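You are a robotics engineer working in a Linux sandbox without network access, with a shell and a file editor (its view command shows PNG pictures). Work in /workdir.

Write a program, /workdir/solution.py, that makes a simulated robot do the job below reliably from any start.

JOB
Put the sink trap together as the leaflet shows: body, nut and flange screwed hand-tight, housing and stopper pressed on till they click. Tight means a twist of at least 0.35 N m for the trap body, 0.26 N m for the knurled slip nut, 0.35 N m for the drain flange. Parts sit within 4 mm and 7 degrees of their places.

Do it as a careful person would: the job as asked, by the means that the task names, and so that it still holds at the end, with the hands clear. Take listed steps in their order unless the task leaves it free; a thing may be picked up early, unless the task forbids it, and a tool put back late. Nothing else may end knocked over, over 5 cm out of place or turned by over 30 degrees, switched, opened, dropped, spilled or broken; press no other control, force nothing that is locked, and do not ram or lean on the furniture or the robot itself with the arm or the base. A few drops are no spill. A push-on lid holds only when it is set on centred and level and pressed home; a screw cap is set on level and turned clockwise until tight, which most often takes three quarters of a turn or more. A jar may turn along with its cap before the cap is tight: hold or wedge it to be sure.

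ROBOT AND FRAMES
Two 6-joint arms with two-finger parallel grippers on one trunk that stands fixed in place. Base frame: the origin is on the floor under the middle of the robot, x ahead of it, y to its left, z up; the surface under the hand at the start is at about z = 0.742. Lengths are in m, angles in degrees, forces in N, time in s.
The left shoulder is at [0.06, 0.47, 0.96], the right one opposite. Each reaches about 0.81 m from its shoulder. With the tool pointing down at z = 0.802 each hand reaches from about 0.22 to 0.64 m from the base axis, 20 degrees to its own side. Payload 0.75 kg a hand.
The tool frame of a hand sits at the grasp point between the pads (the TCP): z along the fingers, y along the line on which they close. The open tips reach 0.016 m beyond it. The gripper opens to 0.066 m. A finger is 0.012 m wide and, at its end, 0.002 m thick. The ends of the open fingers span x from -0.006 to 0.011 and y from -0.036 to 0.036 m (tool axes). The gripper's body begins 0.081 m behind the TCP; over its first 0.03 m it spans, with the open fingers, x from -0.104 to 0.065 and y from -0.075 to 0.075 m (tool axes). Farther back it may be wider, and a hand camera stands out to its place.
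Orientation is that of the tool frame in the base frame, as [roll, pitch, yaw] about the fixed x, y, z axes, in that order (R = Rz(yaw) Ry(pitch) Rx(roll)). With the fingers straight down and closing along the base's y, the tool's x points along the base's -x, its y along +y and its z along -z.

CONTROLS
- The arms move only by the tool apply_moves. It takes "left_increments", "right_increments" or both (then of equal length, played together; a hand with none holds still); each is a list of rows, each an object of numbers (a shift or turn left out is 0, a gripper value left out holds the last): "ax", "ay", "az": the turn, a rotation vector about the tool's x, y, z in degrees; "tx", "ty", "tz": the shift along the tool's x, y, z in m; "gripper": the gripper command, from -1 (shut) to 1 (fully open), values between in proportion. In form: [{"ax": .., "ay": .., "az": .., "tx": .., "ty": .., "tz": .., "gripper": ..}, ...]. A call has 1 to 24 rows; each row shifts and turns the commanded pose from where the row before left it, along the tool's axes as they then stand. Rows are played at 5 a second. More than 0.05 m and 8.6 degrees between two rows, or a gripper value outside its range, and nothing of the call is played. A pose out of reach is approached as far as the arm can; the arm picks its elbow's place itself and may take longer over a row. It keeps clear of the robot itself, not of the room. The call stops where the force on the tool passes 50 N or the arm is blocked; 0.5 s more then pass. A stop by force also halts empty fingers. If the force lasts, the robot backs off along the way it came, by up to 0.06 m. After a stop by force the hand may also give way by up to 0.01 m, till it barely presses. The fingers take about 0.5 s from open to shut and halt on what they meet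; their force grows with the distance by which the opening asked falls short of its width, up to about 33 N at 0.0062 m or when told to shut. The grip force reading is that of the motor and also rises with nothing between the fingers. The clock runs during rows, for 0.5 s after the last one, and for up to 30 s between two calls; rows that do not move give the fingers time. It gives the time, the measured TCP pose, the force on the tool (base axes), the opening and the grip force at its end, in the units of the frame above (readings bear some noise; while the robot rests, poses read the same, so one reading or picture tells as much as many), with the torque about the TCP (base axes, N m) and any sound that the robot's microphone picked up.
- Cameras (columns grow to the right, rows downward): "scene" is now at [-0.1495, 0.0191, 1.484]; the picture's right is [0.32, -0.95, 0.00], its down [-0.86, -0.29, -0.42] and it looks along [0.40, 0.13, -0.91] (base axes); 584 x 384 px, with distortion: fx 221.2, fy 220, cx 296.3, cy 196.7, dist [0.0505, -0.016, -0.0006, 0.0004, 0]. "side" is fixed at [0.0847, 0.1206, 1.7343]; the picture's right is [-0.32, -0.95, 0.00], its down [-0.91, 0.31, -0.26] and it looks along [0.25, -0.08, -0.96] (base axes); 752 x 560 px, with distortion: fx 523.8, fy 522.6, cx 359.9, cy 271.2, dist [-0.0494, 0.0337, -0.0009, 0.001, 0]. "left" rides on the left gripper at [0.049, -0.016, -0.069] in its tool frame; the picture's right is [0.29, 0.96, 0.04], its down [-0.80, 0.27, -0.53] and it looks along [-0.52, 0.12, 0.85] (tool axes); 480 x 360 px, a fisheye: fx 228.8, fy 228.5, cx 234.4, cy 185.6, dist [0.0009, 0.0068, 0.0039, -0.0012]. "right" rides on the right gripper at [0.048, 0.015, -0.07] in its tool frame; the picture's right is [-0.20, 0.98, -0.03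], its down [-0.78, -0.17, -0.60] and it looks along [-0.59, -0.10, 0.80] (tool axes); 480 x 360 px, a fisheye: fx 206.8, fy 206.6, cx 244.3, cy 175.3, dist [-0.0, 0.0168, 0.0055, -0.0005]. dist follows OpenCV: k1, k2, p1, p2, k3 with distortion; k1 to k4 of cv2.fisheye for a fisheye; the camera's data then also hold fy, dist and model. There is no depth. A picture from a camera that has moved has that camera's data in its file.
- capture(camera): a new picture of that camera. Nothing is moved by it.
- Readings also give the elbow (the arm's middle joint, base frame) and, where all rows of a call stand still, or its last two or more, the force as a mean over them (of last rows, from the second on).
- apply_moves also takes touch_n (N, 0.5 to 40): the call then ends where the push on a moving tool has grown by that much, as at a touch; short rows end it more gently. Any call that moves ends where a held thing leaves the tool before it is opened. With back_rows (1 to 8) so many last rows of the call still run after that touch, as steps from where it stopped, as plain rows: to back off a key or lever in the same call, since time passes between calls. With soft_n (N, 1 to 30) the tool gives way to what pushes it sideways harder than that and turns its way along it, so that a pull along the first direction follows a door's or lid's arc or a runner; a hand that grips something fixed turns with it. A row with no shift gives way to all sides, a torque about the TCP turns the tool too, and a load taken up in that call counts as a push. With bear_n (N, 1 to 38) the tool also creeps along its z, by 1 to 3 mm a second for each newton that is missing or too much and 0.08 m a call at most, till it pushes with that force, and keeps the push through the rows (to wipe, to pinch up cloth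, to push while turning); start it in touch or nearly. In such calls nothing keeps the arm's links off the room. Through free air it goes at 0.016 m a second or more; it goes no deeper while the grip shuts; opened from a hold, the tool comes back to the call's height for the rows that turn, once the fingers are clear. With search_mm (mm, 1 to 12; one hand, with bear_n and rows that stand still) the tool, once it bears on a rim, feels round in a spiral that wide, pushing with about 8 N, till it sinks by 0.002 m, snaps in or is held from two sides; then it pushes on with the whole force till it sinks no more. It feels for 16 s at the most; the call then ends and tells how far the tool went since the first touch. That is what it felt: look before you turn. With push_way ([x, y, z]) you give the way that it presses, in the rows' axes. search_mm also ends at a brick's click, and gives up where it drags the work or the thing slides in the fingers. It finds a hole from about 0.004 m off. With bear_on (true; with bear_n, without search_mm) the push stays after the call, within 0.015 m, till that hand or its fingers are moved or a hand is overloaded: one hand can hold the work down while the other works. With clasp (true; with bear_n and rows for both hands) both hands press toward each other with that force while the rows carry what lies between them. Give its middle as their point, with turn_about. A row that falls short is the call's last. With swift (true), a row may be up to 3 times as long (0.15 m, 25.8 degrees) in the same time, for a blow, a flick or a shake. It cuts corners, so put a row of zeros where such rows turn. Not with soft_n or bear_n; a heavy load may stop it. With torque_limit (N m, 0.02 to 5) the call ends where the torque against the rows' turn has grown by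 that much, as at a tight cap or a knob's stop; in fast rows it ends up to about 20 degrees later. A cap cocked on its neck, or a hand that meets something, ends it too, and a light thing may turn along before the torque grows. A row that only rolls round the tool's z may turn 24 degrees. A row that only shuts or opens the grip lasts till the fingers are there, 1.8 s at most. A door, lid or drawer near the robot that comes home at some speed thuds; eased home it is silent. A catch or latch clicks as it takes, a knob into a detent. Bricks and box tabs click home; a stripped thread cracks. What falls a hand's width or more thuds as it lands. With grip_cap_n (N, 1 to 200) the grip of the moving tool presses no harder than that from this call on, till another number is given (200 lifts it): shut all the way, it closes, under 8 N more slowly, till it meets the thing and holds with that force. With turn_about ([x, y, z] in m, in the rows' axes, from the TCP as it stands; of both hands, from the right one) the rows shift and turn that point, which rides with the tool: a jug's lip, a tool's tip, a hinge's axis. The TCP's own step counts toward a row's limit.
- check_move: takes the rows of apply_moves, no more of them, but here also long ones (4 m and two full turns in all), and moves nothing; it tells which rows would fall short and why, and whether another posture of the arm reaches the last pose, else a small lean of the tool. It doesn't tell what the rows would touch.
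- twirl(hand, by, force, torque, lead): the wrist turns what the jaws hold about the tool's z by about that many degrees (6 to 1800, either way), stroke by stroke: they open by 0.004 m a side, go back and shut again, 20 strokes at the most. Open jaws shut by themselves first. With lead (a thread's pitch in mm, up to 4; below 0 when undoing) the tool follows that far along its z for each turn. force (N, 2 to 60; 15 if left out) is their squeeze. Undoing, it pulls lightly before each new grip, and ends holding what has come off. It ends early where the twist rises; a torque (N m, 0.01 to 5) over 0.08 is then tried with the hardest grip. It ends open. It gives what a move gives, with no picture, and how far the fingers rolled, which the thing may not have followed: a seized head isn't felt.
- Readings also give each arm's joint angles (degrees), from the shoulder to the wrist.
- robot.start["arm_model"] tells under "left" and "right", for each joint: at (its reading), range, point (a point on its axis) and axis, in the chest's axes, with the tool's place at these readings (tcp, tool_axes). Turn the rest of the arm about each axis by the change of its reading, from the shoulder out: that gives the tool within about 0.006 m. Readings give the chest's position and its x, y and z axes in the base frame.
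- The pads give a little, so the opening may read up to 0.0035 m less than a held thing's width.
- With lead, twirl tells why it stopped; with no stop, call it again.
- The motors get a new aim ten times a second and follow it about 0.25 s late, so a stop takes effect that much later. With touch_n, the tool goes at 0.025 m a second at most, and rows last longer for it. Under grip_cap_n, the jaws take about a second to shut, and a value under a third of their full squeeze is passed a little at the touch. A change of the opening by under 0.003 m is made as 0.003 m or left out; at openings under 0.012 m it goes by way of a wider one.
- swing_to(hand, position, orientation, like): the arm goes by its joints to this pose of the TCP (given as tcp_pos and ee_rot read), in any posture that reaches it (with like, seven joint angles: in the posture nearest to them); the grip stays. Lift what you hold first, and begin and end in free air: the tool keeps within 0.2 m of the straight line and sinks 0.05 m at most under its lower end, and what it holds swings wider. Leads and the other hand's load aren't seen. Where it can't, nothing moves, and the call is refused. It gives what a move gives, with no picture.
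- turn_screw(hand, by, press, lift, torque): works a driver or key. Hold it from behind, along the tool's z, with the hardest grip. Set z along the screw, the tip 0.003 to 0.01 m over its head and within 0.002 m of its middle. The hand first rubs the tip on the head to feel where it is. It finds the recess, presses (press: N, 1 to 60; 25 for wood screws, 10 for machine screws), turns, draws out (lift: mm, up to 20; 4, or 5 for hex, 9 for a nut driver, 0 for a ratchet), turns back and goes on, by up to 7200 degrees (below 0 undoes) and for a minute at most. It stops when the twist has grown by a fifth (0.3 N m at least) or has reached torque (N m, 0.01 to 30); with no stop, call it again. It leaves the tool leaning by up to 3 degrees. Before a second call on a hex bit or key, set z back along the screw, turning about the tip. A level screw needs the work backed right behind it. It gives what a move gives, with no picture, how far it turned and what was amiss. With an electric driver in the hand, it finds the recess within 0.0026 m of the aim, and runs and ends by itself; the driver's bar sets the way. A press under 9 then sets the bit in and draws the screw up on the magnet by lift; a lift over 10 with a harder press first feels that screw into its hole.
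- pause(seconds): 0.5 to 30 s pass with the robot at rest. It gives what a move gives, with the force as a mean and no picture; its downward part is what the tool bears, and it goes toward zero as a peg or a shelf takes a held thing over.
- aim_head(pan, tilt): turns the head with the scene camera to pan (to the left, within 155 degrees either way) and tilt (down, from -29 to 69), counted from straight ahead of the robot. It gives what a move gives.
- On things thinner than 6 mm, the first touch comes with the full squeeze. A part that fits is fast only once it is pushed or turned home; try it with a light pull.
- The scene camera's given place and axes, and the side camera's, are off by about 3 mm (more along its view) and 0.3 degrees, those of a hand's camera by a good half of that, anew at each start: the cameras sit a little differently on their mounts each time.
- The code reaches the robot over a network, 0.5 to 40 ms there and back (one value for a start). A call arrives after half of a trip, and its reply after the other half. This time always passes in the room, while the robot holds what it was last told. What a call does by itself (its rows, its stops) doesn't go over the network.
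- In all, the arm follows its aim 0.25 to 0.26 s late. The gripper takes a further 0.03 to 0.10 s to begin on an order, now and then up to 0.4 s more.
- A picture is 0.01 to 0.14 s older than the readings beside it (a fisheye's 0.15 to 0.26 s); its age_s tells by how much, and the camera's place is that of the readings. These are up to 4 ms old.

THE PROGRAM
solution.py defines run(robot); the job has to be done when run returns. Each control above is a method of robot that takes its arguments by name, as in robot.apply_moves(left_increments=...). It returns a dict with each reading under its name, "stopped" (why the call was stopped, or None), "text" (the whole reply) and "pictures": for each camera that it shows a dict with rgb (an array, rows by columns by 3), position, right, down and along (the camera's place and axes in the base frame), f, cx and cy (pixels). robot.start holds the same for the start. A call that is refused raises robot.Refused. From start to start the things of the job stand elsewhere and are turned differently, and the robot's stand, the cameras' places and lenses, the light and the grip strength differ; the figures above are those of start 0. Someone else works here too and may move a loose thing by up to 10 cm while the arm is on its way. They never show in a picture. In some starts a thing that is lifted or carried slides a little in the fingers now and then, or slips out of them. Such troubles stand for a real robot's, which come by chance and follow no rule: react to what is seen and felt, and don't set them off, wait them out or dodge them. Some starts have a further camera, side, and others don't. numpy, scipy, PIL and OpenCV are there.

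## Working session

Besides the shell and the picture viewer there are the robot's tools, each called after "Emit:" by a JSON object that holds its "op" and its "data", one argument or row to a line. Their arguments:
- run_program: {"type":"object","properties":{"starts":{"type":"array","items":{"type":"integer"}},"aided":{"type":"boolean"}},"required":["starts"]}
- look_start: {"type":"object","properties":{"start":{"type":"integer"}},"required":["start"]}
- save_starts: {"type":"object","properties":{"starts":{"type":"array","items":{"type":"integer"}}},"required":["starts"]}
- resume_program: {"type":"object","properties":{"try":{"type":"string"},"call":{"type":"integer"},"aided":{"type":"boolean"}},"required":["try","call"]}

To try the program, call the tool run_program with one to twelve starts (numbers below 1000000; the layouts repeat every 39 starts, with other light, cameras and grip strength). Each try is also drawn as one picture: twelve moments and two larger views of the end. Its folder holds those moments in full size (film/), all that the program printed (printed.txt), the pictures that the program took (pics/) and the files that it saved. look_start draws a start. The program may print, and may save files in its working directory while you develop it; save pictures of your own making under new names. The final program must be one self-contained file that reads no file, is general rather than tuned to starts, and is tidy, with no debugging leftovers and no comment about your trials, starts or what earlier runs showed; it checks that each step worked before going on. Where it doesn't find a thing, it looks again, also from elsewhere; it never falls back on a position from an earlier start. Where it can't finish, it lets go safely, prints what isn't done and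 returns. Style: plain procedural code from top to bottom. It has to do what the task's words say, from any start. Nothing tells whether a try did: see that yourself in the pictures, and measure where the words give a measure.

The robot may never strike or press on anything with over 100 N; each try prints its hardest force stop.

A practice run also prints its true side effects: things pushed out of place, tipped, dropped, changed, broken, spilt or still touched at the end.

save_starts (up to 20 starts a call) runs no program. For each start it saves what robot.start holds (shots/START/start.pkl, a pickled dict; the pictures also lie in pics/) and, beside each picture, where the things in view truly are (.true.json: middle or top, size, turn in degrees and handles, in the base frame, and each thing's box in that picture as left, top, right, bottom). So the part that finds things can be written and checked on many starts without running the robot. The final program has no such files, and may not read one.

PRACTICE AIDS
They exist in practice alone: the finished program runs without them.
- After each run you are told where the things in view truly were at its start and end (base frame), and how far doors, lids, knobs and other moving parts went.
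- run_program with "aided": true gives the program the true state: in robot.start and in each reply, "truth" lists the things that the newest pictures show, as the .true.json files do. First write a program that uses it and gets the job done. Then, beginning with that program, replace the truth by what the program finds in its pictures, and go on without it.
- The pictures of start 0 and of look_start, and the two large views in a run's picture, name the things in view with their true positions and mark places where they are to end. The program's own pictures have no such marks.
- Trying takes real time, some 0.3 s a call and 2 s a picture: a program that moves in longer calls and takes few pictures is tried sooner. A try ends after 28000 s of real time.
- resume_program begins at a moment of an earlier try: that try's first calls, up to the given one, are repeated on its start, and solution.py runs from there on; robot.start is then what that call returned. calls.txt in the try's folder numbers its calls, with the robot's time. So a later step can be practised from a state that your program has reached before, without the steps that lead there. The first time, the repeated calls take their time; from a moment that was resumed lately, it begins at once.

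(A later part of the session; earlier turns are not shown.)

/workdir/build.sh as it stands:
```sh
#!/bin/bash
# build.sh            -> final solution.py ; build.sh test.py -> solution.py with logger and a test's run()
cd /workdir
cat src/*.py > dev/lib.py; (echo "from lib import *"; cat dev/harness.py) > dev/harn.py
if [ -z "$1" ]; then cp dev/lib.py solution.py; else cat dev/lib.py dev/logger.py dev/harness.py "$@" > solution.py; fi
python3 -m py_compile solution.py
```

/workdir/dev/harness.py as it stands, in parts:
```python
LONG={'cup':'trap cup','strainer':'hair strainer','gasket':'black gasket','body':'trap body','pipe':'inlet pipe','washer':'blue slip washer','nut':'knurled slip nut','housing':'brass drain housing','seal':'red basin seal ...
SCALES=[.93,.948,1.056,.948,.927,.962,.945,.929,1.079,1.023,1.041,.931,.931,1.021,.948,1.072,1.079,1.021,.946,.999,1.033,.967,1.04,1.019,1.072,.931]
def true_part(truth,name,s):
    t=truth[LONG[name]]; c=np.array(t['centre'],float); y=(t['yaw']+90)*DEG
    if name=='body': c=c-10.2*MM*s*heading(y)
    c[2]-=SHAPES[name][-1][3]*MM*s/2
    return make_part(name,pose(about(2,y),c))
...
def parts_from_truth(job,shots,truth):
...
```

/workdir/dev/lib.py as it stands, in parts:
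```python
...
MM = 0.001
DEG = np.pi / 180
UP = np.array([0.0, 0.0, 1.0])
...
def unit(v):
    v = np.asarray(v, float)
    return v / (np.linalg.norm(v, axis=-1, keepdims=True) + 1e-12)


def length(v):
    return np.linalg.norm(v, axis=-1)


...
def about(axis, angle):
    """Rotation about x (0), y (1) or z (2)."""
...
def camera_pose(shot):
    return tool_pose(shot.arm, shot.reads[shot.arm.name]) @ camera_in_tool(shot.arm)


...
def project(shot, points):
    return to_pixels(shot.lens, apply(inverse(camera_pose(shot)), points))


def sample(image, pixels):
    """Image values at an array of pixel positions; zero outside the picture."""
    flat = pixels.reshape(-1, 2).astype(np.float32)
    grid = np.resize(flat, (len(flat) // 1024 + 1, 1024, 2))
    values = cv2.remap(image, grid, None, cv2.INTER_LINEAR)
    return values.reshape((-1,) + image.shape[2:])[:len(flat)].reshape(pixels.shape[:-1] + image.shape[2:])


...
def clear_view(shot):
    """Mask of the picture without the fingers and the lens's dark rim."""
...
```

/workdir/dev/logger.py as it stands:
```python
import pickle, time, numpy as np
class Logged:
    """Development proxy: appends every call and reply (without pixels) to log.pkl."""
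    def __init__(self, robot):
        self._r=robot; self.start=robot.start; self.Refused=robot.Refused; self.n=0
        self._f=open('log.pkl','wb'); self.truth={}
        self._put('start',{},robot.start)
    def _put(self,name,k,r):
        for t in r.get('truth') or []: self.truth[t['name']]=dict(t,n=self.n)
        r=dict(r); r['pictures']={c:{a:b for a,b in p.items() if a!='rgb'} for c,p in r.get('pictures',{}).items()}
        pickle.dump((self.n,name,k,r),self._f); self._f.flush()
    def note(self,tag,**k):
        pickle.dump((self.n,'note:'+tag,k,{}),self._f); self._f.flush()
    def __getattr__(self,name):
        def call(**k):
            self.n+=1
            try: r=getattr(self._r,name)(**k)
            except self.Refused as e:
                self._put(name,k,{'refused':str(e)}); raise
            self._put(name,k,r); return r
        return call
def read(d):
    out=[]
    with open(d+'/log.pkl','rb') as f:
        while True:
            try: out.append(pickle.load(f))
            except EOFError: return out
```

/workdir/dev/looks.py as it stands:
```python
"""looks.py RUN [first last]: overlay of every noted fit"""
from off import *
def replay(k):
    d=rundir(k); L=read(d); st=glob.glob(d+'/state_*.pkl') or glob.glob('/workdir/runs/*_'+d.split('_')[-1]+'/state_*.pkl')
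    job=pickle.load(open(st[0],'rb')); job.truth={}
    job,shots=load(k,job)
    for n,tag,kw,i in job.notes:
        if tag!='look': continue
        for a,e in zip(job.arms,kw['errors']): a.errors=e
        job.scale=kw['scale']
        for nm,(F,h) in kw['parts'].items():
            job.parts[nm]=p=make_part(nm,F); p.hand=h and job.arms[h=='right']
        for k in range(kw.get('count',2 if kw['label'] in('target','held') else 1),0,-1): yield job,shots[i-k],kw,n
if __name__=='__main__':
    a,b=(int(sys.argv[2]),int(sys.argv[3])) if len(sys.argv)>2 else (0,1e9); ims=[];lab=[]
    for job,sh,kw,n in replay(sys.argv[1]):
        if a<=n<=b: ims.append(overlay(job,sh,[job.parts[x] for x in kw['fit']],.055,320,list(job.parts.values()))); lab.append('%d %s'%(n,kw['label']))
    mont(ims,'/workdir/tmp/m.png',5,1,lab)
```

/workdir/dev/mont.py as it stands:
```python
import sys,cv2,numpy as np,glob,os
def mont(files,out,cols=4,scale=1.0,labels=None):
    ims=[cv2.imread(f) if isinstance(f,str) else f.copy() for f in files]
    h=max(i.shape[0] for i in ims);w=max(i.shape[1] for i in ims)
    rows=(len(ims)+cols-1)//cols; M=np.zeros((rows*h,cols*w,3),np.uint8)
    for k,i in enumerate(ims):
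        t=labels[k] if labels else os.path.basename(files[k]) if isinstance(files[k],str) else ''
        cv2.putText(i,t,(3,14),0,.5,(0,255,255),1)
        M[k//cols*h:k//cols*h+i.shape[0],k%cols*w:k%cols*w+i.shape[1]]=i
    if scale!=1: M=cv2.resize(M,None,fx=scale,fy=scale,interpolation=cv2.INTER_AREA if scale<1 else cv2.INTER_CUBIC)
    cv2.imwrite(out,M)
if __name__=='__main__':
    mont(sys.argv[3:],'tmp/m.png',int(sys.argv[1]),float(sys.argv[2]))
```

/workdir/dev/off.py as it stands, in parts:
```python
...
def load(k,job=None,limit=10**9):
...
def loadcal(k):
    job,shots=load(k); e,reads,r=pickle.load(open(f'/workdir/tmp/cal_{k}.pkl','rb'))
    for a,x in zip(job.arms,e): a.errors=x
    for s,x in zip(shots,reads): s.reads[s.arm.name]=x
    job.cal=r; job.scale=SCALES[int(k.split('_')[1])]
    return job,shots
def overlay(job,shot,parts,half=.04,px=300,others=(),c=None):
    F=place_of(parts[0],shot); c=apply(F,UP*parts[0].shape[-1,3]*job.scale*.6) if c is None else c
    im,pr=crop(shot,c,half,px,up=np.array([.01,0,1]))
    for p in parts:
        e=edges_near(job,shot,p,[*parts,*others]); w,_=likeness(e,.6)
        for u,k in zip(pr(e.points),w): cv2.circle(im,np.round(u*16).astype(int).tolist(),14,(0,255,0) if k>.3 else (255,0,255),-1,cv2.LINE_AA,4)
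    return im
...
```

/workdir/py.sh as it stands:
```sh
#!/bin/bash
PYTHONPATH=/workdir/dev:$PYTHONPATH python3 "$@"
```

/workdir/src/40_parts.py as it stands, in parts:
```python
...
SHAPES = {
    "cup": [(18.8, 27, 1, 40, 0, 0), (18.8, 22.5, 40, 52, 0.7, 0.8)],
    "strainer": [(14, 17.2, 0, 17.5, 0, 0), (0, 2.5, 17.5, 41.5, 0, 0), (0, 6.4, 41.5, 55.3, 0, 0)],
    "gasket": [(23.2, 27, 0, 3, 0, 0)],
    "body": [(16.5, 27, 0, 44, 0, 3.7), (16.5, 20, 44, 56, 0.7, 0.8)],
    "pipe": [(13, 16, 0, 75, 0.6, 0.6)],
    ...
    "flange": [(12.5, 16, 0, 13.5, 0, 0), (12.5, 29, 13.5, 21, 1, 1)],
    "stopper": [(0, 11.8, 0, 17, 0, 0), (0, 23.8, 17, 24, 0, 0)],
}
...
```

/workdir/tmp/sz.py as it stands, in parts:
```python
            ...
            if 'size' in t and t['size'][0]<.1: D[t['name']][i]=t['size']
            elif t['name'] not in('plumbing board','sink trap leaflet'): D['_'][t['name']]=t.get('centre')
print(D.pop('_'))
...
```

```bash
cd /workdir && cat runs/031_start2/trace.txt | cut -c1-170 | tail -130
```

```text
972   down want 2.0 miss [-0.23 -0.26 10.23] push 0.5 | z 177.4 gap 66.0 F [ 4.70  3.70  0.30] Mz 0.03 
973   down want 2.0 miss [-0.30 -0.04  8.24] push 0.2 | z 175.5 gap 66.0 F [ 3.60  3.10  0.40] Mz -0.02 
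974   down want 2.0 miss [-0.52 -0.26  6.53] push 0.3 | z 173.9 gap 66.0 F [ 3.10  3.10  0.60] Mz 0.02 
975   down want 2.0 miss [-0.41  0.02  4.96] push 0.3 | z 172.4 gap 66.0 F [ 3.90  2.90  0.30] Mz 0.00 
976   down want 2.0 miss [-0.62 -0.08  3.76] push 0.6 | z 171.3 gap 66.0 F [ 2.50  2.40  0.90] Mz -0.01 
977   down want 2.0 miss [-0.82 -0.39  1.56] push 0.2 | z 169.2 gap 66.0 F [ 3.50  3.70  0.30] Mz -0.02 
978   down want 1.6 miss [-0.50 -0.08  1.08] push 1.3 | z 168.8 gap 66.0 F [ 3.20  2.50  1.30] Mz 0.02 
979   down want 1.2 miss [-0.62 -0.20 -1.01] push 0.2 | z 166.8 gap 66.0 F [ 3.60  3.60  1.00] Mz 0.00 
980 gripped  | z 166.7 gap 59.8 F [ 3.12  2.76  2.84] Mz -0.06 
981 bear 3 [ 435.97 -132.96] [ 0.70  0.35] | z 166.7 gap 59.8 F [-0.16 -0.37  8.87] Mz 0.00 
982 roll -140.35 1.23 [ 435.56 -132.67] [ 0.00 -0.06 -0.06] [ 1.90 -3.70 -0.70] | z 166.6 gap 59.8 F [ 0.00 -0.20  7.80] Mz 0.10 
983 roll -120.48 1.36 [ 435.25 -132.48] [-0.02 -0.09 -0.06] [ 0.90 -1.80 -0.90] | z 166.6 gap 59.8 F [ 1.20  0.40  7.70] Mz 0.08 
984 roll -100.43 1.31 [ 434.87 -132.37] [ 0.05 -0.18 -0.02] [ 0.50 -1.90 -0.50] | z 166.5 gap 59.8 F [ 0.90  1.00  8.40] Mz 0.08 
985 roll -80.2 1.08 [ 434.87 -132.25] [-0.03 -0.21 -0.02] [ 1.20 -0.70 -1.60] | z 166.4 gap 59.8 F [-0.60 -0.40  7.80] Mz 0.13 
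986 roll -60.28 1.16 [ 434.87 -132.35] [-0.03 -0.25 -0.05] [ 0.00 -0.80  0.50] | z 166.4 gap 59.8 F [-0.70 -0.10  6.20] Mz 0.10 
987 roll -40.09 0.97 [ 435.06 -132.45] [-0.04 -0.27 -0.07] [-0.40 -0.70 -1.00] | z 166.3 gap 59.8 F [ 2.20  0.60  7.70] Mz 0.06 
988 roll -23.37 4.25 [ 435.33 -133.08] [ 0.04 -0.12 -0.48] [ 0.30  1.10 -0.40] | z 166.1 gap 58.8 F [ 0.80  0.00  5.00] Mz 0.59 
  true cup [ 433.00 -131.00  751.57] yaw 65.0 tilt 0 @ 989
  true seal [  0.00  -1.90 160.89] yaw -68.0 tilt 0 @ 989
  true flange [ -0.95  -0.95 153.89] yaw -73.0 tilt 0 @ 989
  true housing [ -0.95  -0.95 127.83] yaw 145.0 tilt 0 @ 989
990 roll -20.56 3.44 [ 435.14 -132.78] [ 0.02 -0.11 -0.35] [ 0.00  1.30 -1.30] | z 166.0 gap 58.8 F [-1.10 -1.30  4.70] Mz 0.39 
991 roll -16.56 1.44 [ 436.14 -133.79] [ 0.19  0.00 -0.10] [-1.50  3.30 -0.30] | z 165.9 gap 58.8 F [ 1.50  0.70  8.40] Mz 0.14 
992 roll -16.51 3.39 [ 436.15 -133.77] [ 0.06 -0.03 -0.47] [-1.20  3.20 -1.30] | z 165.9 gap 58.8 F [-1.50 -3.40  4.50] Mz 0.49 
  true housing [  0.00  -1.90 127.83] yaw 138.0 tilt 0 @ 993
  true flange [ -0.95  -1.90 153.89] yaw -80.0 tilt 0 @ 993
994 roll -16.47 5.35 [ 436.16 -133.87] [ 0.01 -0.10 -0.69] [-1.50  3.00 -1.90] | z 165.9 gap 58.8 F [ 2.20 -0.60  6.50] Mz 0.77 
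995 roll -15.71 6.59 [ 436.15 -133.77] [ 0.09 -0.05 -0.77] [ 0.40  2.50  1.80] | z 165.9 gap 58.8 F [ 0.20 -1.40  3.90] Mz 0.89 
996 roll -14.01 6.89 [ 436.15 -133.77] [-0.04 -0.08 -0.85] [-0.20  2.20 -0.20] | z 165.8 gap 58.8 F [ 0.80 -1.80  3.90] Mz 0.98 
  true housing [  0.00  -0.95 127.83] yaw 137.0 tilt 0 @ 997
  true flange [  0.00  -0.95 153.89] yaw -81.0 tilt 0 @ 997
998 roll -12.45 7.33 [ 436.05 -133.68] [-0.05 -0.11 -0.95] [-0.10  2.90 -1.30] | z 165.8 gap 58.8 F [-0.40 -3.40  3.80] Mz 1.03 
999 roll -11.09 7.97 [ 435.94 -133.57] [ 0.05 -0.11 -1.05] [ 0.70  2.30 -0.50] | z 165.7 gap 58.9 F [ 0.60 -3.00  4.00] Mz 1.13 
1000 roll -9.28 8.16 [ 435.90 -133.50] [ 0.11 -0.07 -1.08] [-0.30  3.50  0.20] | z 165.6 gap 59.2 F [ 0.00 -3.10  5.20] Mz 1.23 
  true housing [ -0.95   0.00 127.83] yaw 137.0 tilt 0 @ 1001
  true flange [ -0.95   0.00 153.89] yaw -83.0 tilt 0 @ 1001
1002 roll -6.96 7.84 [ 435.60 -133.89] [-0.06 -0.08 -1.06] [-0.50  3.40 -3.10] | z 165.6 gap 59.5 F [-1.70 -4.30  5.10] Mz 1.17 
1003 roll -5.1 7.98 [ 435.22 -134.25] [ 0.04 -0.02 -0.99] [-1.10  4.80 -1.70] | z 165.5 gap 59.5 F [ 0.40 -3.00  6.60] Mz 1.13 
1004 roll -2.69 7.57 [ 435.32 -134.26] [-0.11 -0.09 -1.03] [-0.70  4.40 -1.60] | z 165.2 gap 59.8 F [ 2.60 -1.30 10.80] Mz 1.14 
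  true housing [   0.00    0.00  127.83] yaw 136.0 tilt 1 @ 1005
  true flange [   0.00    0.00  153.89] yaw -84.0 tilt 1 @ 1005
1006 ease  | z 165.2 gap 59.7 F [ 0.20 -0.80  9.00] Mz -0.03 
1007 bear 0 [ 435.12 -134.36] [ 0.46 -0.30] | z 165.2 gap 59.7 F [ 0.14  0.21  3.46] Mz 0.09 
  true cup [ 433.00 -132.00  751.57] yaw 64.0 tilt 0 @ 1014
  true seal [  0.00  -0.95 160.89] yaw -76.0 tilt 0 @ 1014
  true flange [   0.00    0.00  153.89] yaw -83.0 tilt 0 @ 1014
  true housing [   0.00    0.00  127.83] yaw 137.0 tilt 0 @ 1014
grasp right 10.0 270.0 45.0 0.717125303367127
1018 fit stopper x1  score 0.38 moved [-1.12 -0.64  0.03] tilt [ 0.00  0.00] z -8.2
1021   down want 2.0 miss [-0.29 -0.16  9.70] push 0.0 | z 27.6 gap 66.0 F [ 0.10  0.90  1.50] Mz -0.02 
1022   down want 2.0 miss [-0.42 -0.41  7.31] push 0.0 | z 25.3 gap 66.0 F [ 0.10  0.20  2.10] Mz -0.03 
1023   down want 2.0 miss [-0.17 -0.03  5.64] push 0.2 | z 23.8 gap 66.0 F [ 0.20  0.60  1.60] Mz -0.05 
1024   down want 2.3 miss [-0.17  0.00  3.56] push 0.2 | z 21.8 gap 66.0 F [ 0.60  0.60  1.50] Mz -0.04 
1025   down want 2.0 miss [ 0.07  0.20  1.89] push 0.3 | z 20.2 gap 66.0 F [-0.10  0.80  1.50] Mz -0.04 
1026   down want 1.9 miss [ 0.38  0.26  0.01] push 0.1 | z 18.4 gap 66.0 F [ 0.40 -0.10  2.00] Mz -0.03 
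1027   down want 2.0 miss [-0.09 -0.17  8.57] push 0.1 | z 16.6 gap 66.0 F [ 0.40  0.10  1.90] Mz -0.05 
1028   down want 2.0 miss [-0.32 -0.41  6.46] push 0.0 | z 14.6 gap 66.0 F [-0.40  0.40  1.10] Mz -0.03 
1029   down want 2.0 miss [-0.11 -0.55  4.28] push 0.0 | z 12.6 gap 66.0 F [ 0.10  0.10  1.50] Mz -0.02 
1030   down want 2.0 miss [-0.52 -0.70  1.90] push 0.0 | z 10.3 gap 66.0 F [-0.50 -0.80  1.90] Mz -0.04 
1031   down want 1.9 miss [-0.18 -0.51  0.50] push 0.3 | z 9.0 gap 66.0 F [ 0.00 -0.80  2.00] Mz -0.05 
1032 shut w 50.2 | z 8.7 gap 49.1 F [-0.63 -0.70  3.35] Mz 0.02 
1034 fit stopper x1 held score 0.44 moved [-0.50  0.24  1.87] tilt [ 0.29 -2.01] z 16.9
1039 fit flange x10  score 0.39 moved [-0.48  0.00  0.05] tilt [-0.00 -0.00] z 153.9
1039 fit stopper x1 held score 0.44 moved [ 2.22  1.43 -1.65] tilt [-16.46 -14.17] z 189.8
1039 fit flange x1  score 0.49 moved [-0.00 -0.08  0.05] tilt [-0.00 -0.00] z 154.0
1041 fit stopper x1 held score 0.51 moved [-1.48 -0.92  1.15] tilt [-0.89  1.67] z 196.2
1043   down want 2.0 miss [  0.65   1.06  10.91] push 0.2 | z 204.6 gap 49.0 F [ 5.30  4.40  0.10] Mz -0.01 
1044   down want 2.0 miss [ 0.57 -0.03  9.01] push 0.2 | z 202.8 gap 49.0 F [ 5.30  4.30 -0.30] Mz 0.00 
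1045   down want 2.0 miss [ 0.05 -0.70  7.52] push 0.3 | z 201.4 gap 49.0 F [ 5.80  4.20 -0.80] Mz 0.01 
1046   down want 2.0 miss [ 0.28 -0.70  6.10] push 0.5 | z 200.1 gap 49.0 F [ 5.50  4.20  0.10] Mz 0.00 
1047   down want 2.4 miss [ 0.22 -0.08  4.41] push 0.6 | z 198.4 gap 49.0 F [ 4.00  3.90  0.10] Mz 0.00 
1048   down want 2.0 miss [-0.00 -0.51  2.01] push 0.1 | z 196.2 gap 49.0 F [ 4.20  4.60  1.10] Mz 0.04 
1049   down want 2.0 miss [ 0.04  0.12  1.01] push 1.1 | z 195.2 gap 49.0 F [ 4.40  3.90  0.00] Mz 0.00 
1050   down want 1.2 miss [-0.28 -0.10 -0.48] push 0.4 | z 193.8 gap 49.0 F [ 5.10  3.90 -0.10] Mz 0.01 
1051   down want 2.0 miss [-0.02 -0.27 21.32] push 0.4 | z 192.7 gap 49.0 F [ 4.10  2.70  0.80] Mz 0.00 
1052   down want 2.0 miss [-0.68 -0.62 19.02] push 0.1 | z 190.5 gap 49.0 F [ 2.90  2.60 -0.30] Mz 0.00 
1053   down want 2.0 miss [-0.63 -0.30 17.12] push 0.1 | z 188.7 gap 49.0 F [ 4.70  3.80  0.10] Mz 0.02 
1054   down want 2.2 miss [-0.12 -0.04 15.91] push 0.5 | z 187.6 gap 49.0 F [ 5.10  3.30  1.30] Mz 0.02 
1055   down want 2.6 miss [  0.14   0.35  14.52] push 0.9 | z 186.2 gap 49.0 F [ 3.60  3.40  0.30] Mz 0.03 
1056   down want 3.2 miss [-0.25 -0.17 11.41] push 0.5 | z 183.3 gap 49.0 F [ 5.30  3.80  0.30] Mz 0.02 
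1057   down want 4.4 miss [ 0.01 -0.06  8.41] push 1.0 | z 180.5 gap 49.0 F [ 2.80  2.40  0.60] Mz 0.01 
1058   down want 3.4 miss [-0.16 -0.16  6.12] push 1.0 | z 178.3 gap 49.0 F [ 2.00  1.90  1.10] Mz 0.02 
1059   down want 2.4 miss [-0.21 -0.34  3.72] push 0.5 | z 176.0 gap 49.0 F [ 3.90  2.70  1.60] Mz -0.01 
1060   down want 2.0 miss [ 0.40  0.19  3.52] push 2.3 | z 175.8 gap 49.0 F [ 4.00  3.10  3.10] Mz 0.01 
1061   down want 2.0 miss [ 0.76  0.50  3.43] push 4.2 | z 175.7 gap 49.0 F [ 4.80  3.80  5.30] Mz -0.01 
  true cup [ 433.00 -132.00  751.57] yaw 64.0 tilt 0 @ 1062
  true stopper [ -0.95   0.00 162.82] yaw -21.0 tilt 1 @ 1062
  true cup [ 433.00 -132.00  751.57] yaw 64.0 tilt 0 @ 1065
  true stopper [   0.00    0.00  161.87] yaw -21.0 tilt 0 @ 1065
--- clasp stopper
1068 fit stopper x11  score 0.32 moved [-0.47  0.56 -0.03] tilt [ 0.00 -0.00] z 161.9
1071   down want 2.0 miss [  1.34   0.25  11.64] push 0.3 | z 198.9 gap 14.0 F [ 5.40  4.70  0.00] Mz 0.00 
1072   down want 2.0 miss [ 0.42  0.13  9.23] push 0.0 | z 196.6 gap 14.0 F [ 4.40  5.10  0.20] Mz 0.00 
1073   down want 2.0 miss [ 0.40  0.02  7.83] push 0.3 | z 195.3 gap 14.0 F [ 5.40  4.70  1.40] Mz 0.06 
1074   down want 2.1 miss [-0.53 -0.09  5.03] push 0.0 | z 192.7 gap 14.0 F [ 5.20  5.30  0.40] Mz 0.02 
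1075   down want 2.0 miss [-0.57 -0.04  4.23] push 1.2 | z 191.9 gap 14.0 F [ 5.10  4.70  0.60] Mz -0.01 
1076   down want 2.0 miss [-0.25  0.26  3.83] push 2.8 | z 191.5 gap 14.0 F [ 4.10  4.70  1.20] Mz -0.02 
1077   down want 2.0 miss [-1.01 -0.47  0.34] push 0.7 | z 188.2 gap 14.0 F [ 5.30  4.40 -0.10] Mz 0.00 
1080   down want 2.0 miss [  1.43   0.86  10.45] push 0.0 | z 197.8 gap 14.0 F [ 5.60  5.40  1.40] Mz -0.01 
1081   down want 2.0 miss [ 0.39 -0.04  8.56] push 0.1 | z 196.0 gap 14.0 F [ 6.00  4.90  1.80] Mz -0.02 
1082   down want 2.0 miss [ 0.61  0.16  8.05] push 1.5 | z 195.5 gap 14.0 F [ 5.30  4.10  1.40] Mz 0.02 
1083   down want 2.0 miss [-0.35 -0.55  4.35] push 0.0 | z 192.0 gap 14.0 F [ 5.30  5.20  1.00] Mz -0.01 
1084   down want 2.0 miss [ 0.11 -0.12  4.35] push 2.0 | z 192.0 gap 14.0 F [ 4.30  4.60  1.30] Mz 0.00 
1085   down want 2.0 miss [-0.03 -0.35  1.14] push 0.4 | z 189.0 gap 14.0 F [ 5.00  3.90  0.40] Mz 0.02 
1086   down want 1.2 miss [-0.56 -0.86 -0.76] push 0.0 | z 187.2 gap 14.0 F [ 5.70  5.00  1.10] Mz 0.02 
1089   down want 2.0 miss [ 1.34  1.16  9.36] push 0.0 | z 196.8 gap 14.0 F [ 5.70  5.20  1.20] Mz -0.03 
1090   down want 2.0 miss [-0.12  0.15  7.16] push 0.0 | z 194.7 gap 14.0 F [ 5.90  5.50  1.10] Mz -0.01 
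1091   down want 2.0 miss [ 0.11  0.36  6.44] push 1.3 | z 194.0 gap 14.0 F [ 4.70  3.80  0.30] Mz -0.01 
1092   down want 2.2 miss [ 0.07  0.13  3.56] push 0.3 | z 191.3 gap 14.0 F [ 4.90  5.00  0.70] Mz -0.03 
1093   down want 2.0 miss [ 0.31  0.26  2.56] push 1.3 | z 190.3 gap 14.0 F [ 5.10  4.20 -0.10] Mz -0.02 
1094   down want 2.0 miss [-0.06 -0.08  0.05] push 0.4 | z 187.9 gap 14.0 F [ 5.70  5.10  1.20] Mz 0.01 
1095   down want 2.0 miss [-0.24 -0.07  4.03] push 0.4 | z 186.7 gap 14.0 F [ 5.10  4.30  1.00] Mz -0.02 
1096   down want 2.0 miss [-0.32 -0.16  2.93] push 0.6 | z 185.7 gap 14.0 F [ 4.80  4.00  2.00] Mz 0.00 
1097   down want 2.0 miss [-0.36 -0.11  2.81] push 2.5 | z 185.6 gap 14.0 F [ 4.80  4.30  3.50] Mz 0.03 
1098   down want 2.0 miss [-0.22  0.02  2.70] push 4.4 | z 185.4 gap 14.0 F [ 5.80  4.20  5.10] Mz -0.01 
1099   down want 2.0 miss [-0.16  0.17  2.62] push 6.3 | z 185.4 gap 14.0 F [ 4.40  3.70  6.60] Mz -0.01 
1100 bear 4 [ 435.56 -132.64] [ 0.88  0.78] | z 185.3 gap 14.0 F [-0.85 -0.92  9.98] Mz -0.01 
  true stopper [   0.00    0.00  161.87] yaw -21.0 tilt 0 @ 1101
1102 bear 8 [ 435.51 -132.57] [ 1.05  0.67] | z 184.4 gap 14.0 F [  2.38   2.31  16.52] Mz -0.01  heard: snap
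TEXT ['heard: snap'] ['stopped', 'text', 't', 'heard', 'truth', 'pictures']
  true stopper [   0.00    0.00  160.92] yaw -21.0 tilt 0 @ 1103
1104 bear 12 [ 435.59 -132.68] [ 1.45  0.85] | z 184.2 gap 14.0 F [  1.13   1.69  22.62] Mz 0.01 
  true stopper [   0.00    0.00  160.92] yaw -21.0 tilt 0 @ 1105
1106 bear 16 [ 435.61 -132.67] [ 1.52  0.86] | z 184.3 gap 14.0 F [-0.11  0.56 26.31] Mz -0.03 
  true stopper [   0.00    0.00  160.92] yaw -21.0 tilt 0 @ 1107
1108 bear 20 [ 435.70 -132.70] [ 1.65  0.93] | z 184.2 gap 14.0 F [  2.39   2.88  34.16] Mz -0.01 
  true stopper [   0.00    0.00  160.92] yaw -21.0 tilt 0 @ 1109
1110 bear 24 [ 435.90 -132.69] [ 1.83  0.82] | z 184.1 gap 14.0 F [  2.42   3.26  40.91] Mz 0.00 
  true stopper [   0.00    0.00  160.92] yaw -21.0 tilt 0 @ 1111
1112 bear 0 [ 435.18 -132.89] [ 1.88  0.99] | z 184.4 gap 14.0 F [-0.24  0.38  2.66] Mz 0.02 
```

View /workdir/runs/031_start2/film.png

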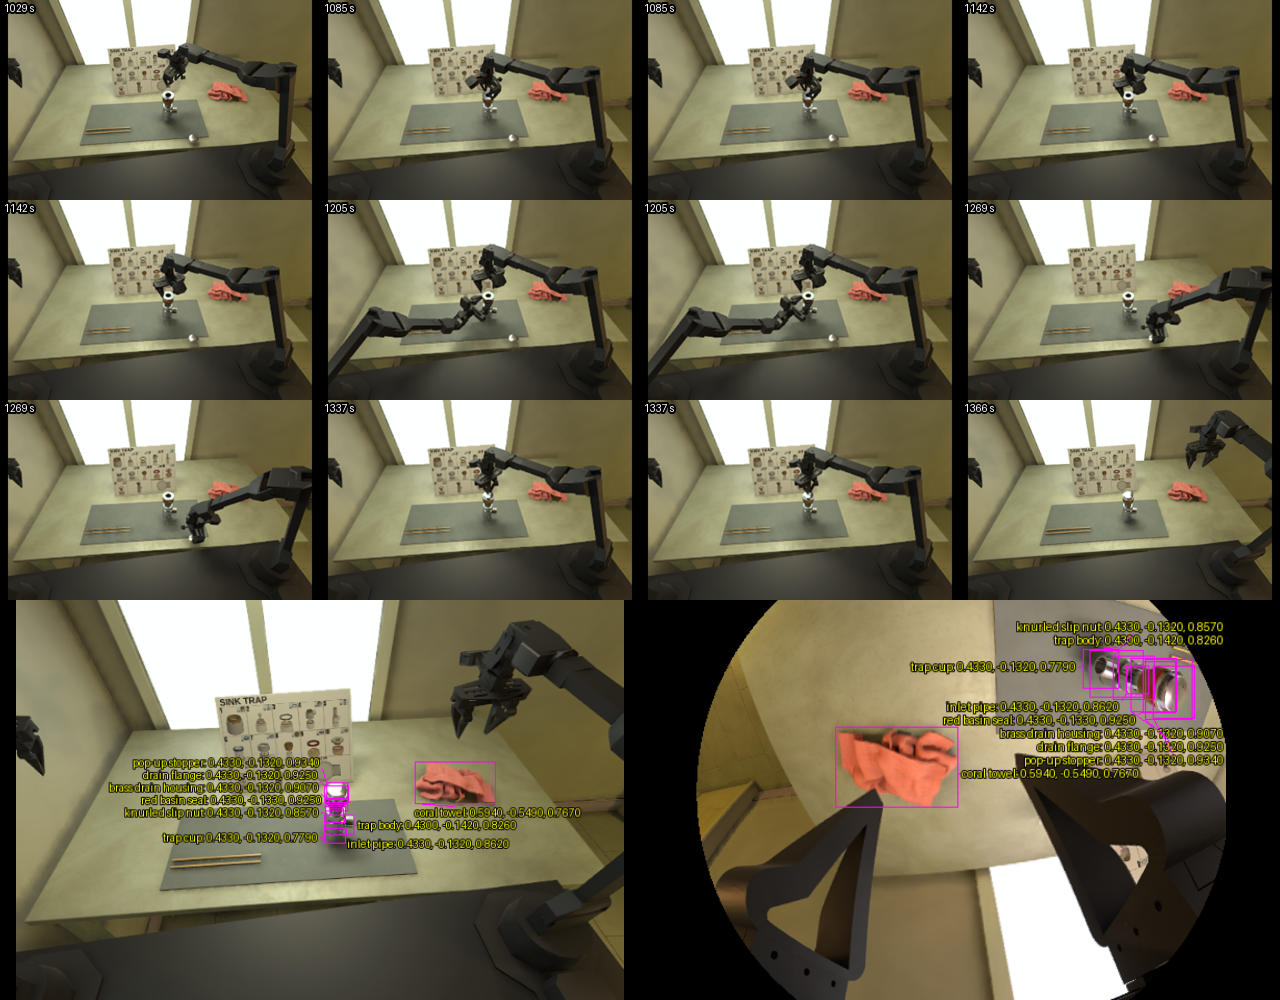

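```bash
cd /workdir && head -32 runs/031_start2/trace.txt | cut -c1-150; cd dev && python3 looks.py 31_2
```

```text
  true cup [ 433.00 -131.00  751.57] yaw 65.0 tilt 0 @ 933
  true seal [  0.95  -1.90 161.84] yaw -63.0 tilt 0 @ 933
  true flange [  0.00  -0.95 154.84] yaw 56.0 tilt 0 @ 933
  true housing [  0.00  -0.95 127.83] yaw 149.0 tilt 0 @ 933
941 fit flange x10  score 0.53 moved [ 0.90 -0.95 -0.29] tilt [-0.00 -0.00] z 154.5
942   down want 2.0 miss [-21.64  34.40  -1.48] push 0.1 | z 148.1 gap 65.9 F [-1.50  2.80  1.80] Mz -0.04 
943   down want 2.0 miss [-20.87  32.60  -0.06] push 0.1 | z 149.5 gap 65.9 F [-2.90  4.30  2.50] Mz -0.01 
944   down want 2.0 miss [-19.02  30.90  -0.07] push 0.0 | z 149.4 gap 65.9 F [-3.00  2.90  2.40] Mz 0.03 
945   down want 2.5 miss [-18.30  28.31  -0.19] push 0.0 | z 149.3 gap 65.9 F [-2.30  4.80  2.30] Mz -0.02 
946   down want 3.5 miss [-15.95  26.12  -0.47] push 0.2 | z 149.1 gap 65.9 F [-3.40  4.30  1.30] Mz 0.03 
947   down want 4.8 miss [-13.64  22.03   0.21] push 0.1 | z 149.7 gap 65.9 F [-2.40  4.50  1.50] Mz -0.01 
948   down want 6.0 miss [-11.36  16.93  -0.91] push 0.3 | z 148.7 gap 65.9 F [-2.60  4.30  1.40] Mz -0.03 
949   down want 6.0 miss [-6.92 12.23 -0.32] push 0.0 | z 149.2 gap 65.9 F [-2.90  4.10  3.00] Mz 0.01 
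950   down want 5.6 miss [-5.01  7.05 -0.64] push 0.1 | z 148.9 gap 65.9 F [-2.30  4.60  1.70] Mz 0.00 
951   down want 3.5 miss [-2.34  4.52  0.25] push 0.0 | z 149.7 gap 65.9 F [-2.90  5.20  2.30] Mz 0.02 
952   down want 2.0 miss [-2.17  1.52  0.07] push 0.0 | z 149.6 gap 65.9 F [-2.70  5.10  1.50] Mz 0.02 
953   down want 2.0 miss [ 0.31  1.26  0.06] push 0.2 | z 149.6 gap 65.9 F [-4.10  4.10  3.00] Mz 0.07 
954   down want 1.2 miss [-0.58 -0.47 -0.33] push 0.2 | z 149.2 gap 65.9 F [-3.60  4.90  2.00] Mz -0.01 
956 hold  | z 149.3 gap 56.6 F [-2.95  5.29  2.50] Mz -0.05 
  true cup [ 433.00 -131.00  751.57] yaw 65.0 tilt 0 @ 957
  true seal [  0.95  -1.90 161.84] yaw -63.0 tilt 0 @ 957
  true flange [  0.00  -0.95 154.84] yaw 56.0 tilt 0 @ 957
  true housing [  0.00  -0.95 127.83] yaw 149.0 tilt 0 @ 957
958 bear 0 [ 432.23 -124.36] [ 30.01 -47.85] | z 149.3 gap 56.6 F [ 0.64 -0.41  0.91] Mz 0.01 
--- clasp flange
962 fit flange x10  score 0.29 moved [-0.53 -0.74 -0.06] tilt [ 0.00 -0.00] z 154.7
965   down want 2.0 miss [ 0.48 -0.02 11.55] push 1.3 | z 188.7 gap 66.0 F [ 4.20  4.70  0.80] Mz 0.00 
966   down want 2.0 miss [-0.41 -0.88  8.02] push 0.0 | z 185.3 gap 66.0 F [ 4.10  5.10  0.80] Mz -0.04 
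967   down want 2.0 miss [-0.17 -0.65  8.04] push 2.0 | z 185.4 gap 66.0 F [ 4.20  3.30 -0.80] Mz 0.01 
968   down want 2.0 miss [-0.23 -0.34  5.96] push 1.0 | z 183.4 gap 66.0 F [ 5.10  3.90 -0.40] Mz 0.00 
969   down want 2.4 miss [-0.47 -0.57  3.15] push 0.3 | z 180.7 gap 66.0 F [ 5.10  4.90  1.00] Mz -0.04 
970   down want 2.0 miss [-0.45 -0.47  2.26] push 1.4 | z 179.9 gap 66.0 F [ 3.80  4.50  0.00] Mz -0.02 
```

View /workdir/tmp/m.png

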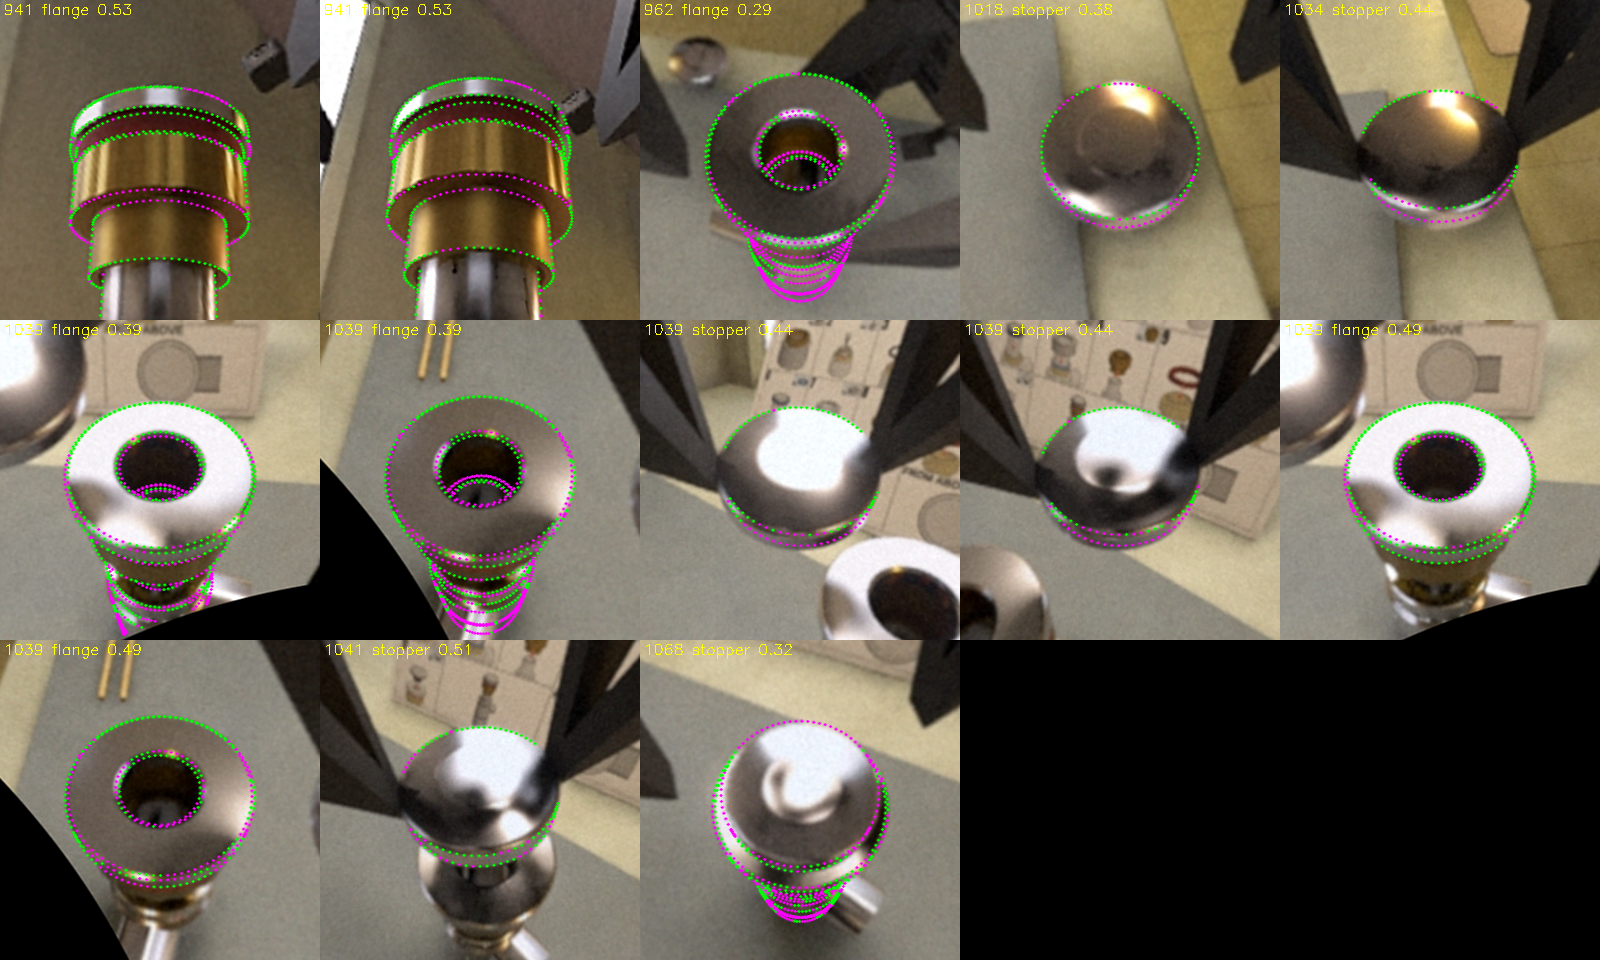

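```bash
cd /workdir && cat > tmp/s20.py <<'E'
from off import *
ims=[];lab=[]
for k in ('8_0','8_2','8_3','8_5','8_8'):
    job,shots=loadcal(k); parts_from_truth(job,shots,job.truth); p=job.parts['stopper']
    c=p.frame[:3,3]+UP*12*MM*job.scale
    v=[s for s in shots if sample(clear_view(s),project(s,c[None]))[0]>0]
    v=sorted(v,key=lambda s:length(camera_pose(s)[:3,3]-c)*(0.3+abs(unit(camera_pose(s)[:3,3]-c)[2])))[:3]
    for s in v: ims.append(overlay(job,s,[p],.035,320)); lab.append('%s el %.0f'%(k,np.arcsin(unit(camera_pose(s)[:3,3]-c)[2])/DEG))
    pickle.dump((job.parts,job.scale,job.board,job.off),open('tmp/parts_%s.pkl'%k,'wb'))
mont(ims,'tmp/m.png',5,1,lab)
E
./py.sh tmp/s20.py; ls tmp/*.png | head -30
```

```text
tmp/a.png
tmp/b.png
tmp/c.png
tmp/m.png
tmp/m2.png
```

View /workdir/tmp/m.png

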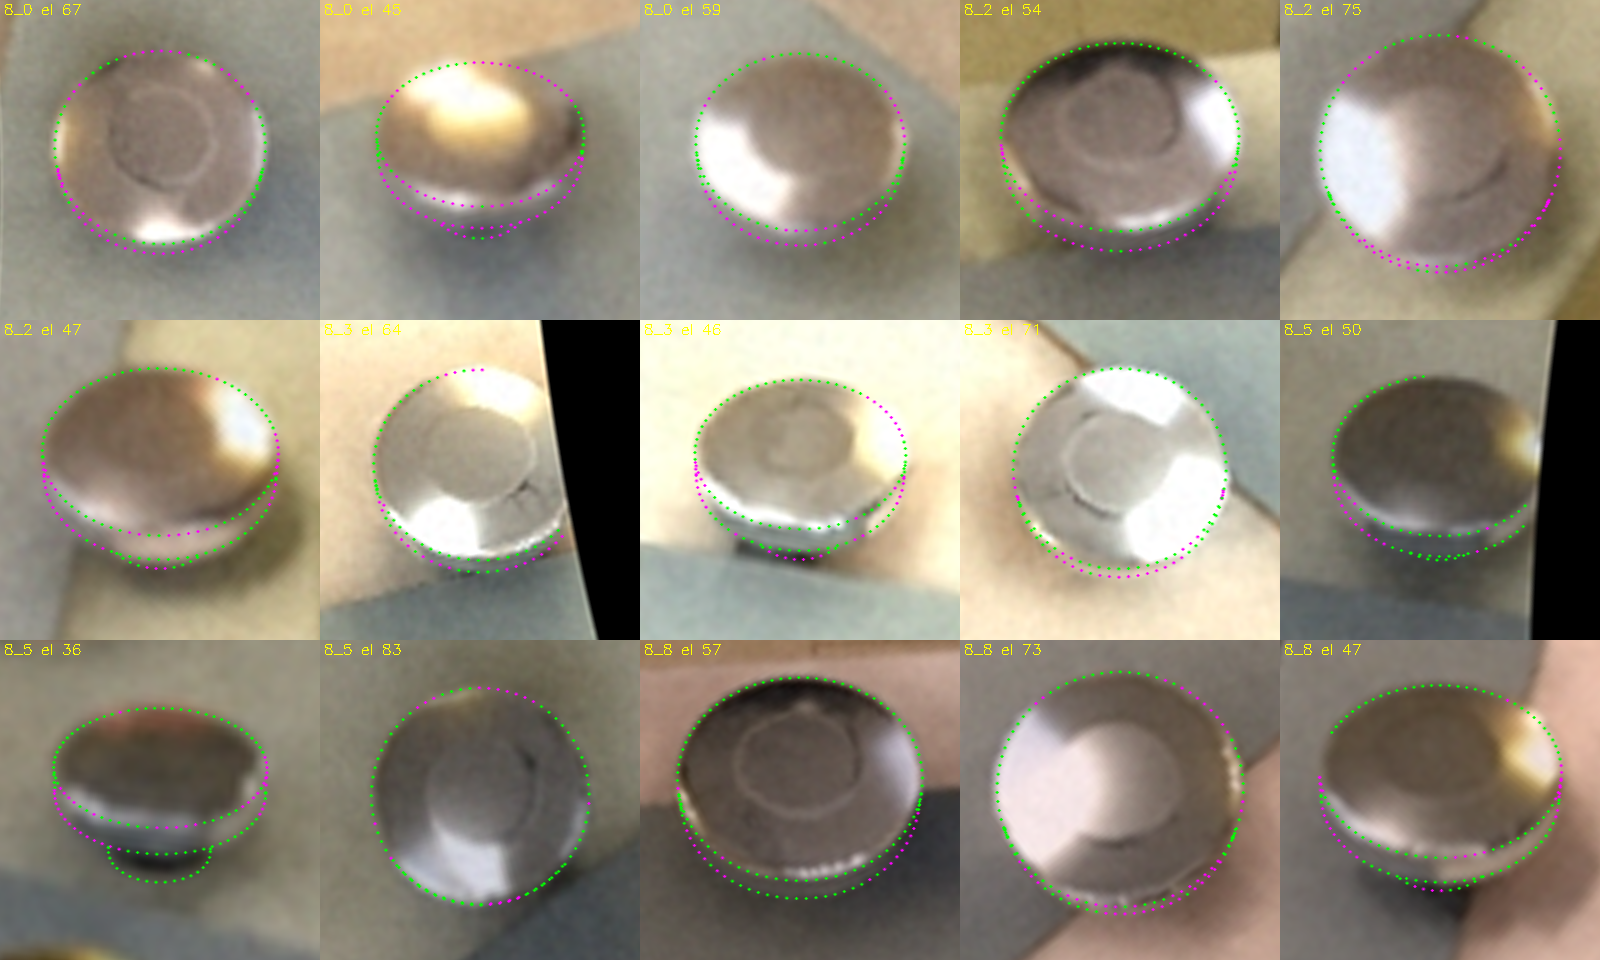

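```bash
cd /workdir && sed -i 's/(0, 23.8, 17, 24, 0, 0)/(0, 24, 17, 24, 0, 0.9)/' src/40_parts.py && ls shots/3 shots/3/pics && cat > tmp/lay.py <<'E'
from off import *
def truth_of(k):
    T={}
    for f in glob.glob('/workdir/shots/%d/pics/*.true.json'%k):
        d=json.load(open(f))
        for t in (d if isinstance(d,list) else d.get('things',d.get('truth'))): T[t['name']]=t
    return T
if __name__=='__main__':
    ims=[]
    for k in range(26):
        T=truth_of(k); im=np.full((250,400,3),255,np.uint8); s=SCALES[k]
        P=lambda p:(int(200-p[1]*420),int(250-(p[0]-.18)*420))
        b=T['plumbing board']; R=about(2,b['yaw']*DEG); c=np.array(b['centre'])
        cv2.polylines(im,[np.array([P(c+R@[i*b['size'][0]/2,j*b['size'][1]/2,0]) for i,j in((1,1),(1,-1),(-1,-1),(-1,1))])],True,(0,0,0))
        for sg in(1,-1):
            for r,col in((.53,(0,160,0)),(.68,(200,200,0))): cv2.circle(im,P([.06,sg*.47]),int(r*420),col)
        for n in SHAPES:
            if LONG[n] not in T: print(k,n,'missing'); continue
            p=true_part(T,n,s); cv2.circle(im,P(p.frame[:3,3]),int(p.shape[:,1].max()*s*420),(0,0,255) if n=='cup' else (255,0,0)); cv2.putText(im,n[:3],np.array(P(p.frame[:3,3]))+[-9,3],0,.33,(0,0,0))
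        ims.append(im)
    mont(ims,'tmp/m.png',5,1,[str(k) for k in range(26)])
E
./build.sh && ./py.sh tmp/lay.py
```

```text
shots/3:
pics
start.pkl

shots/3/pics:
000_left.json
000_left.png
000_left.true.json
000_right.json
000_right.png
000_right.true.json
000_scene.json
000_scene.png
000_scene.true.json
000_side.json
000_side.png
000_side.true.json
```

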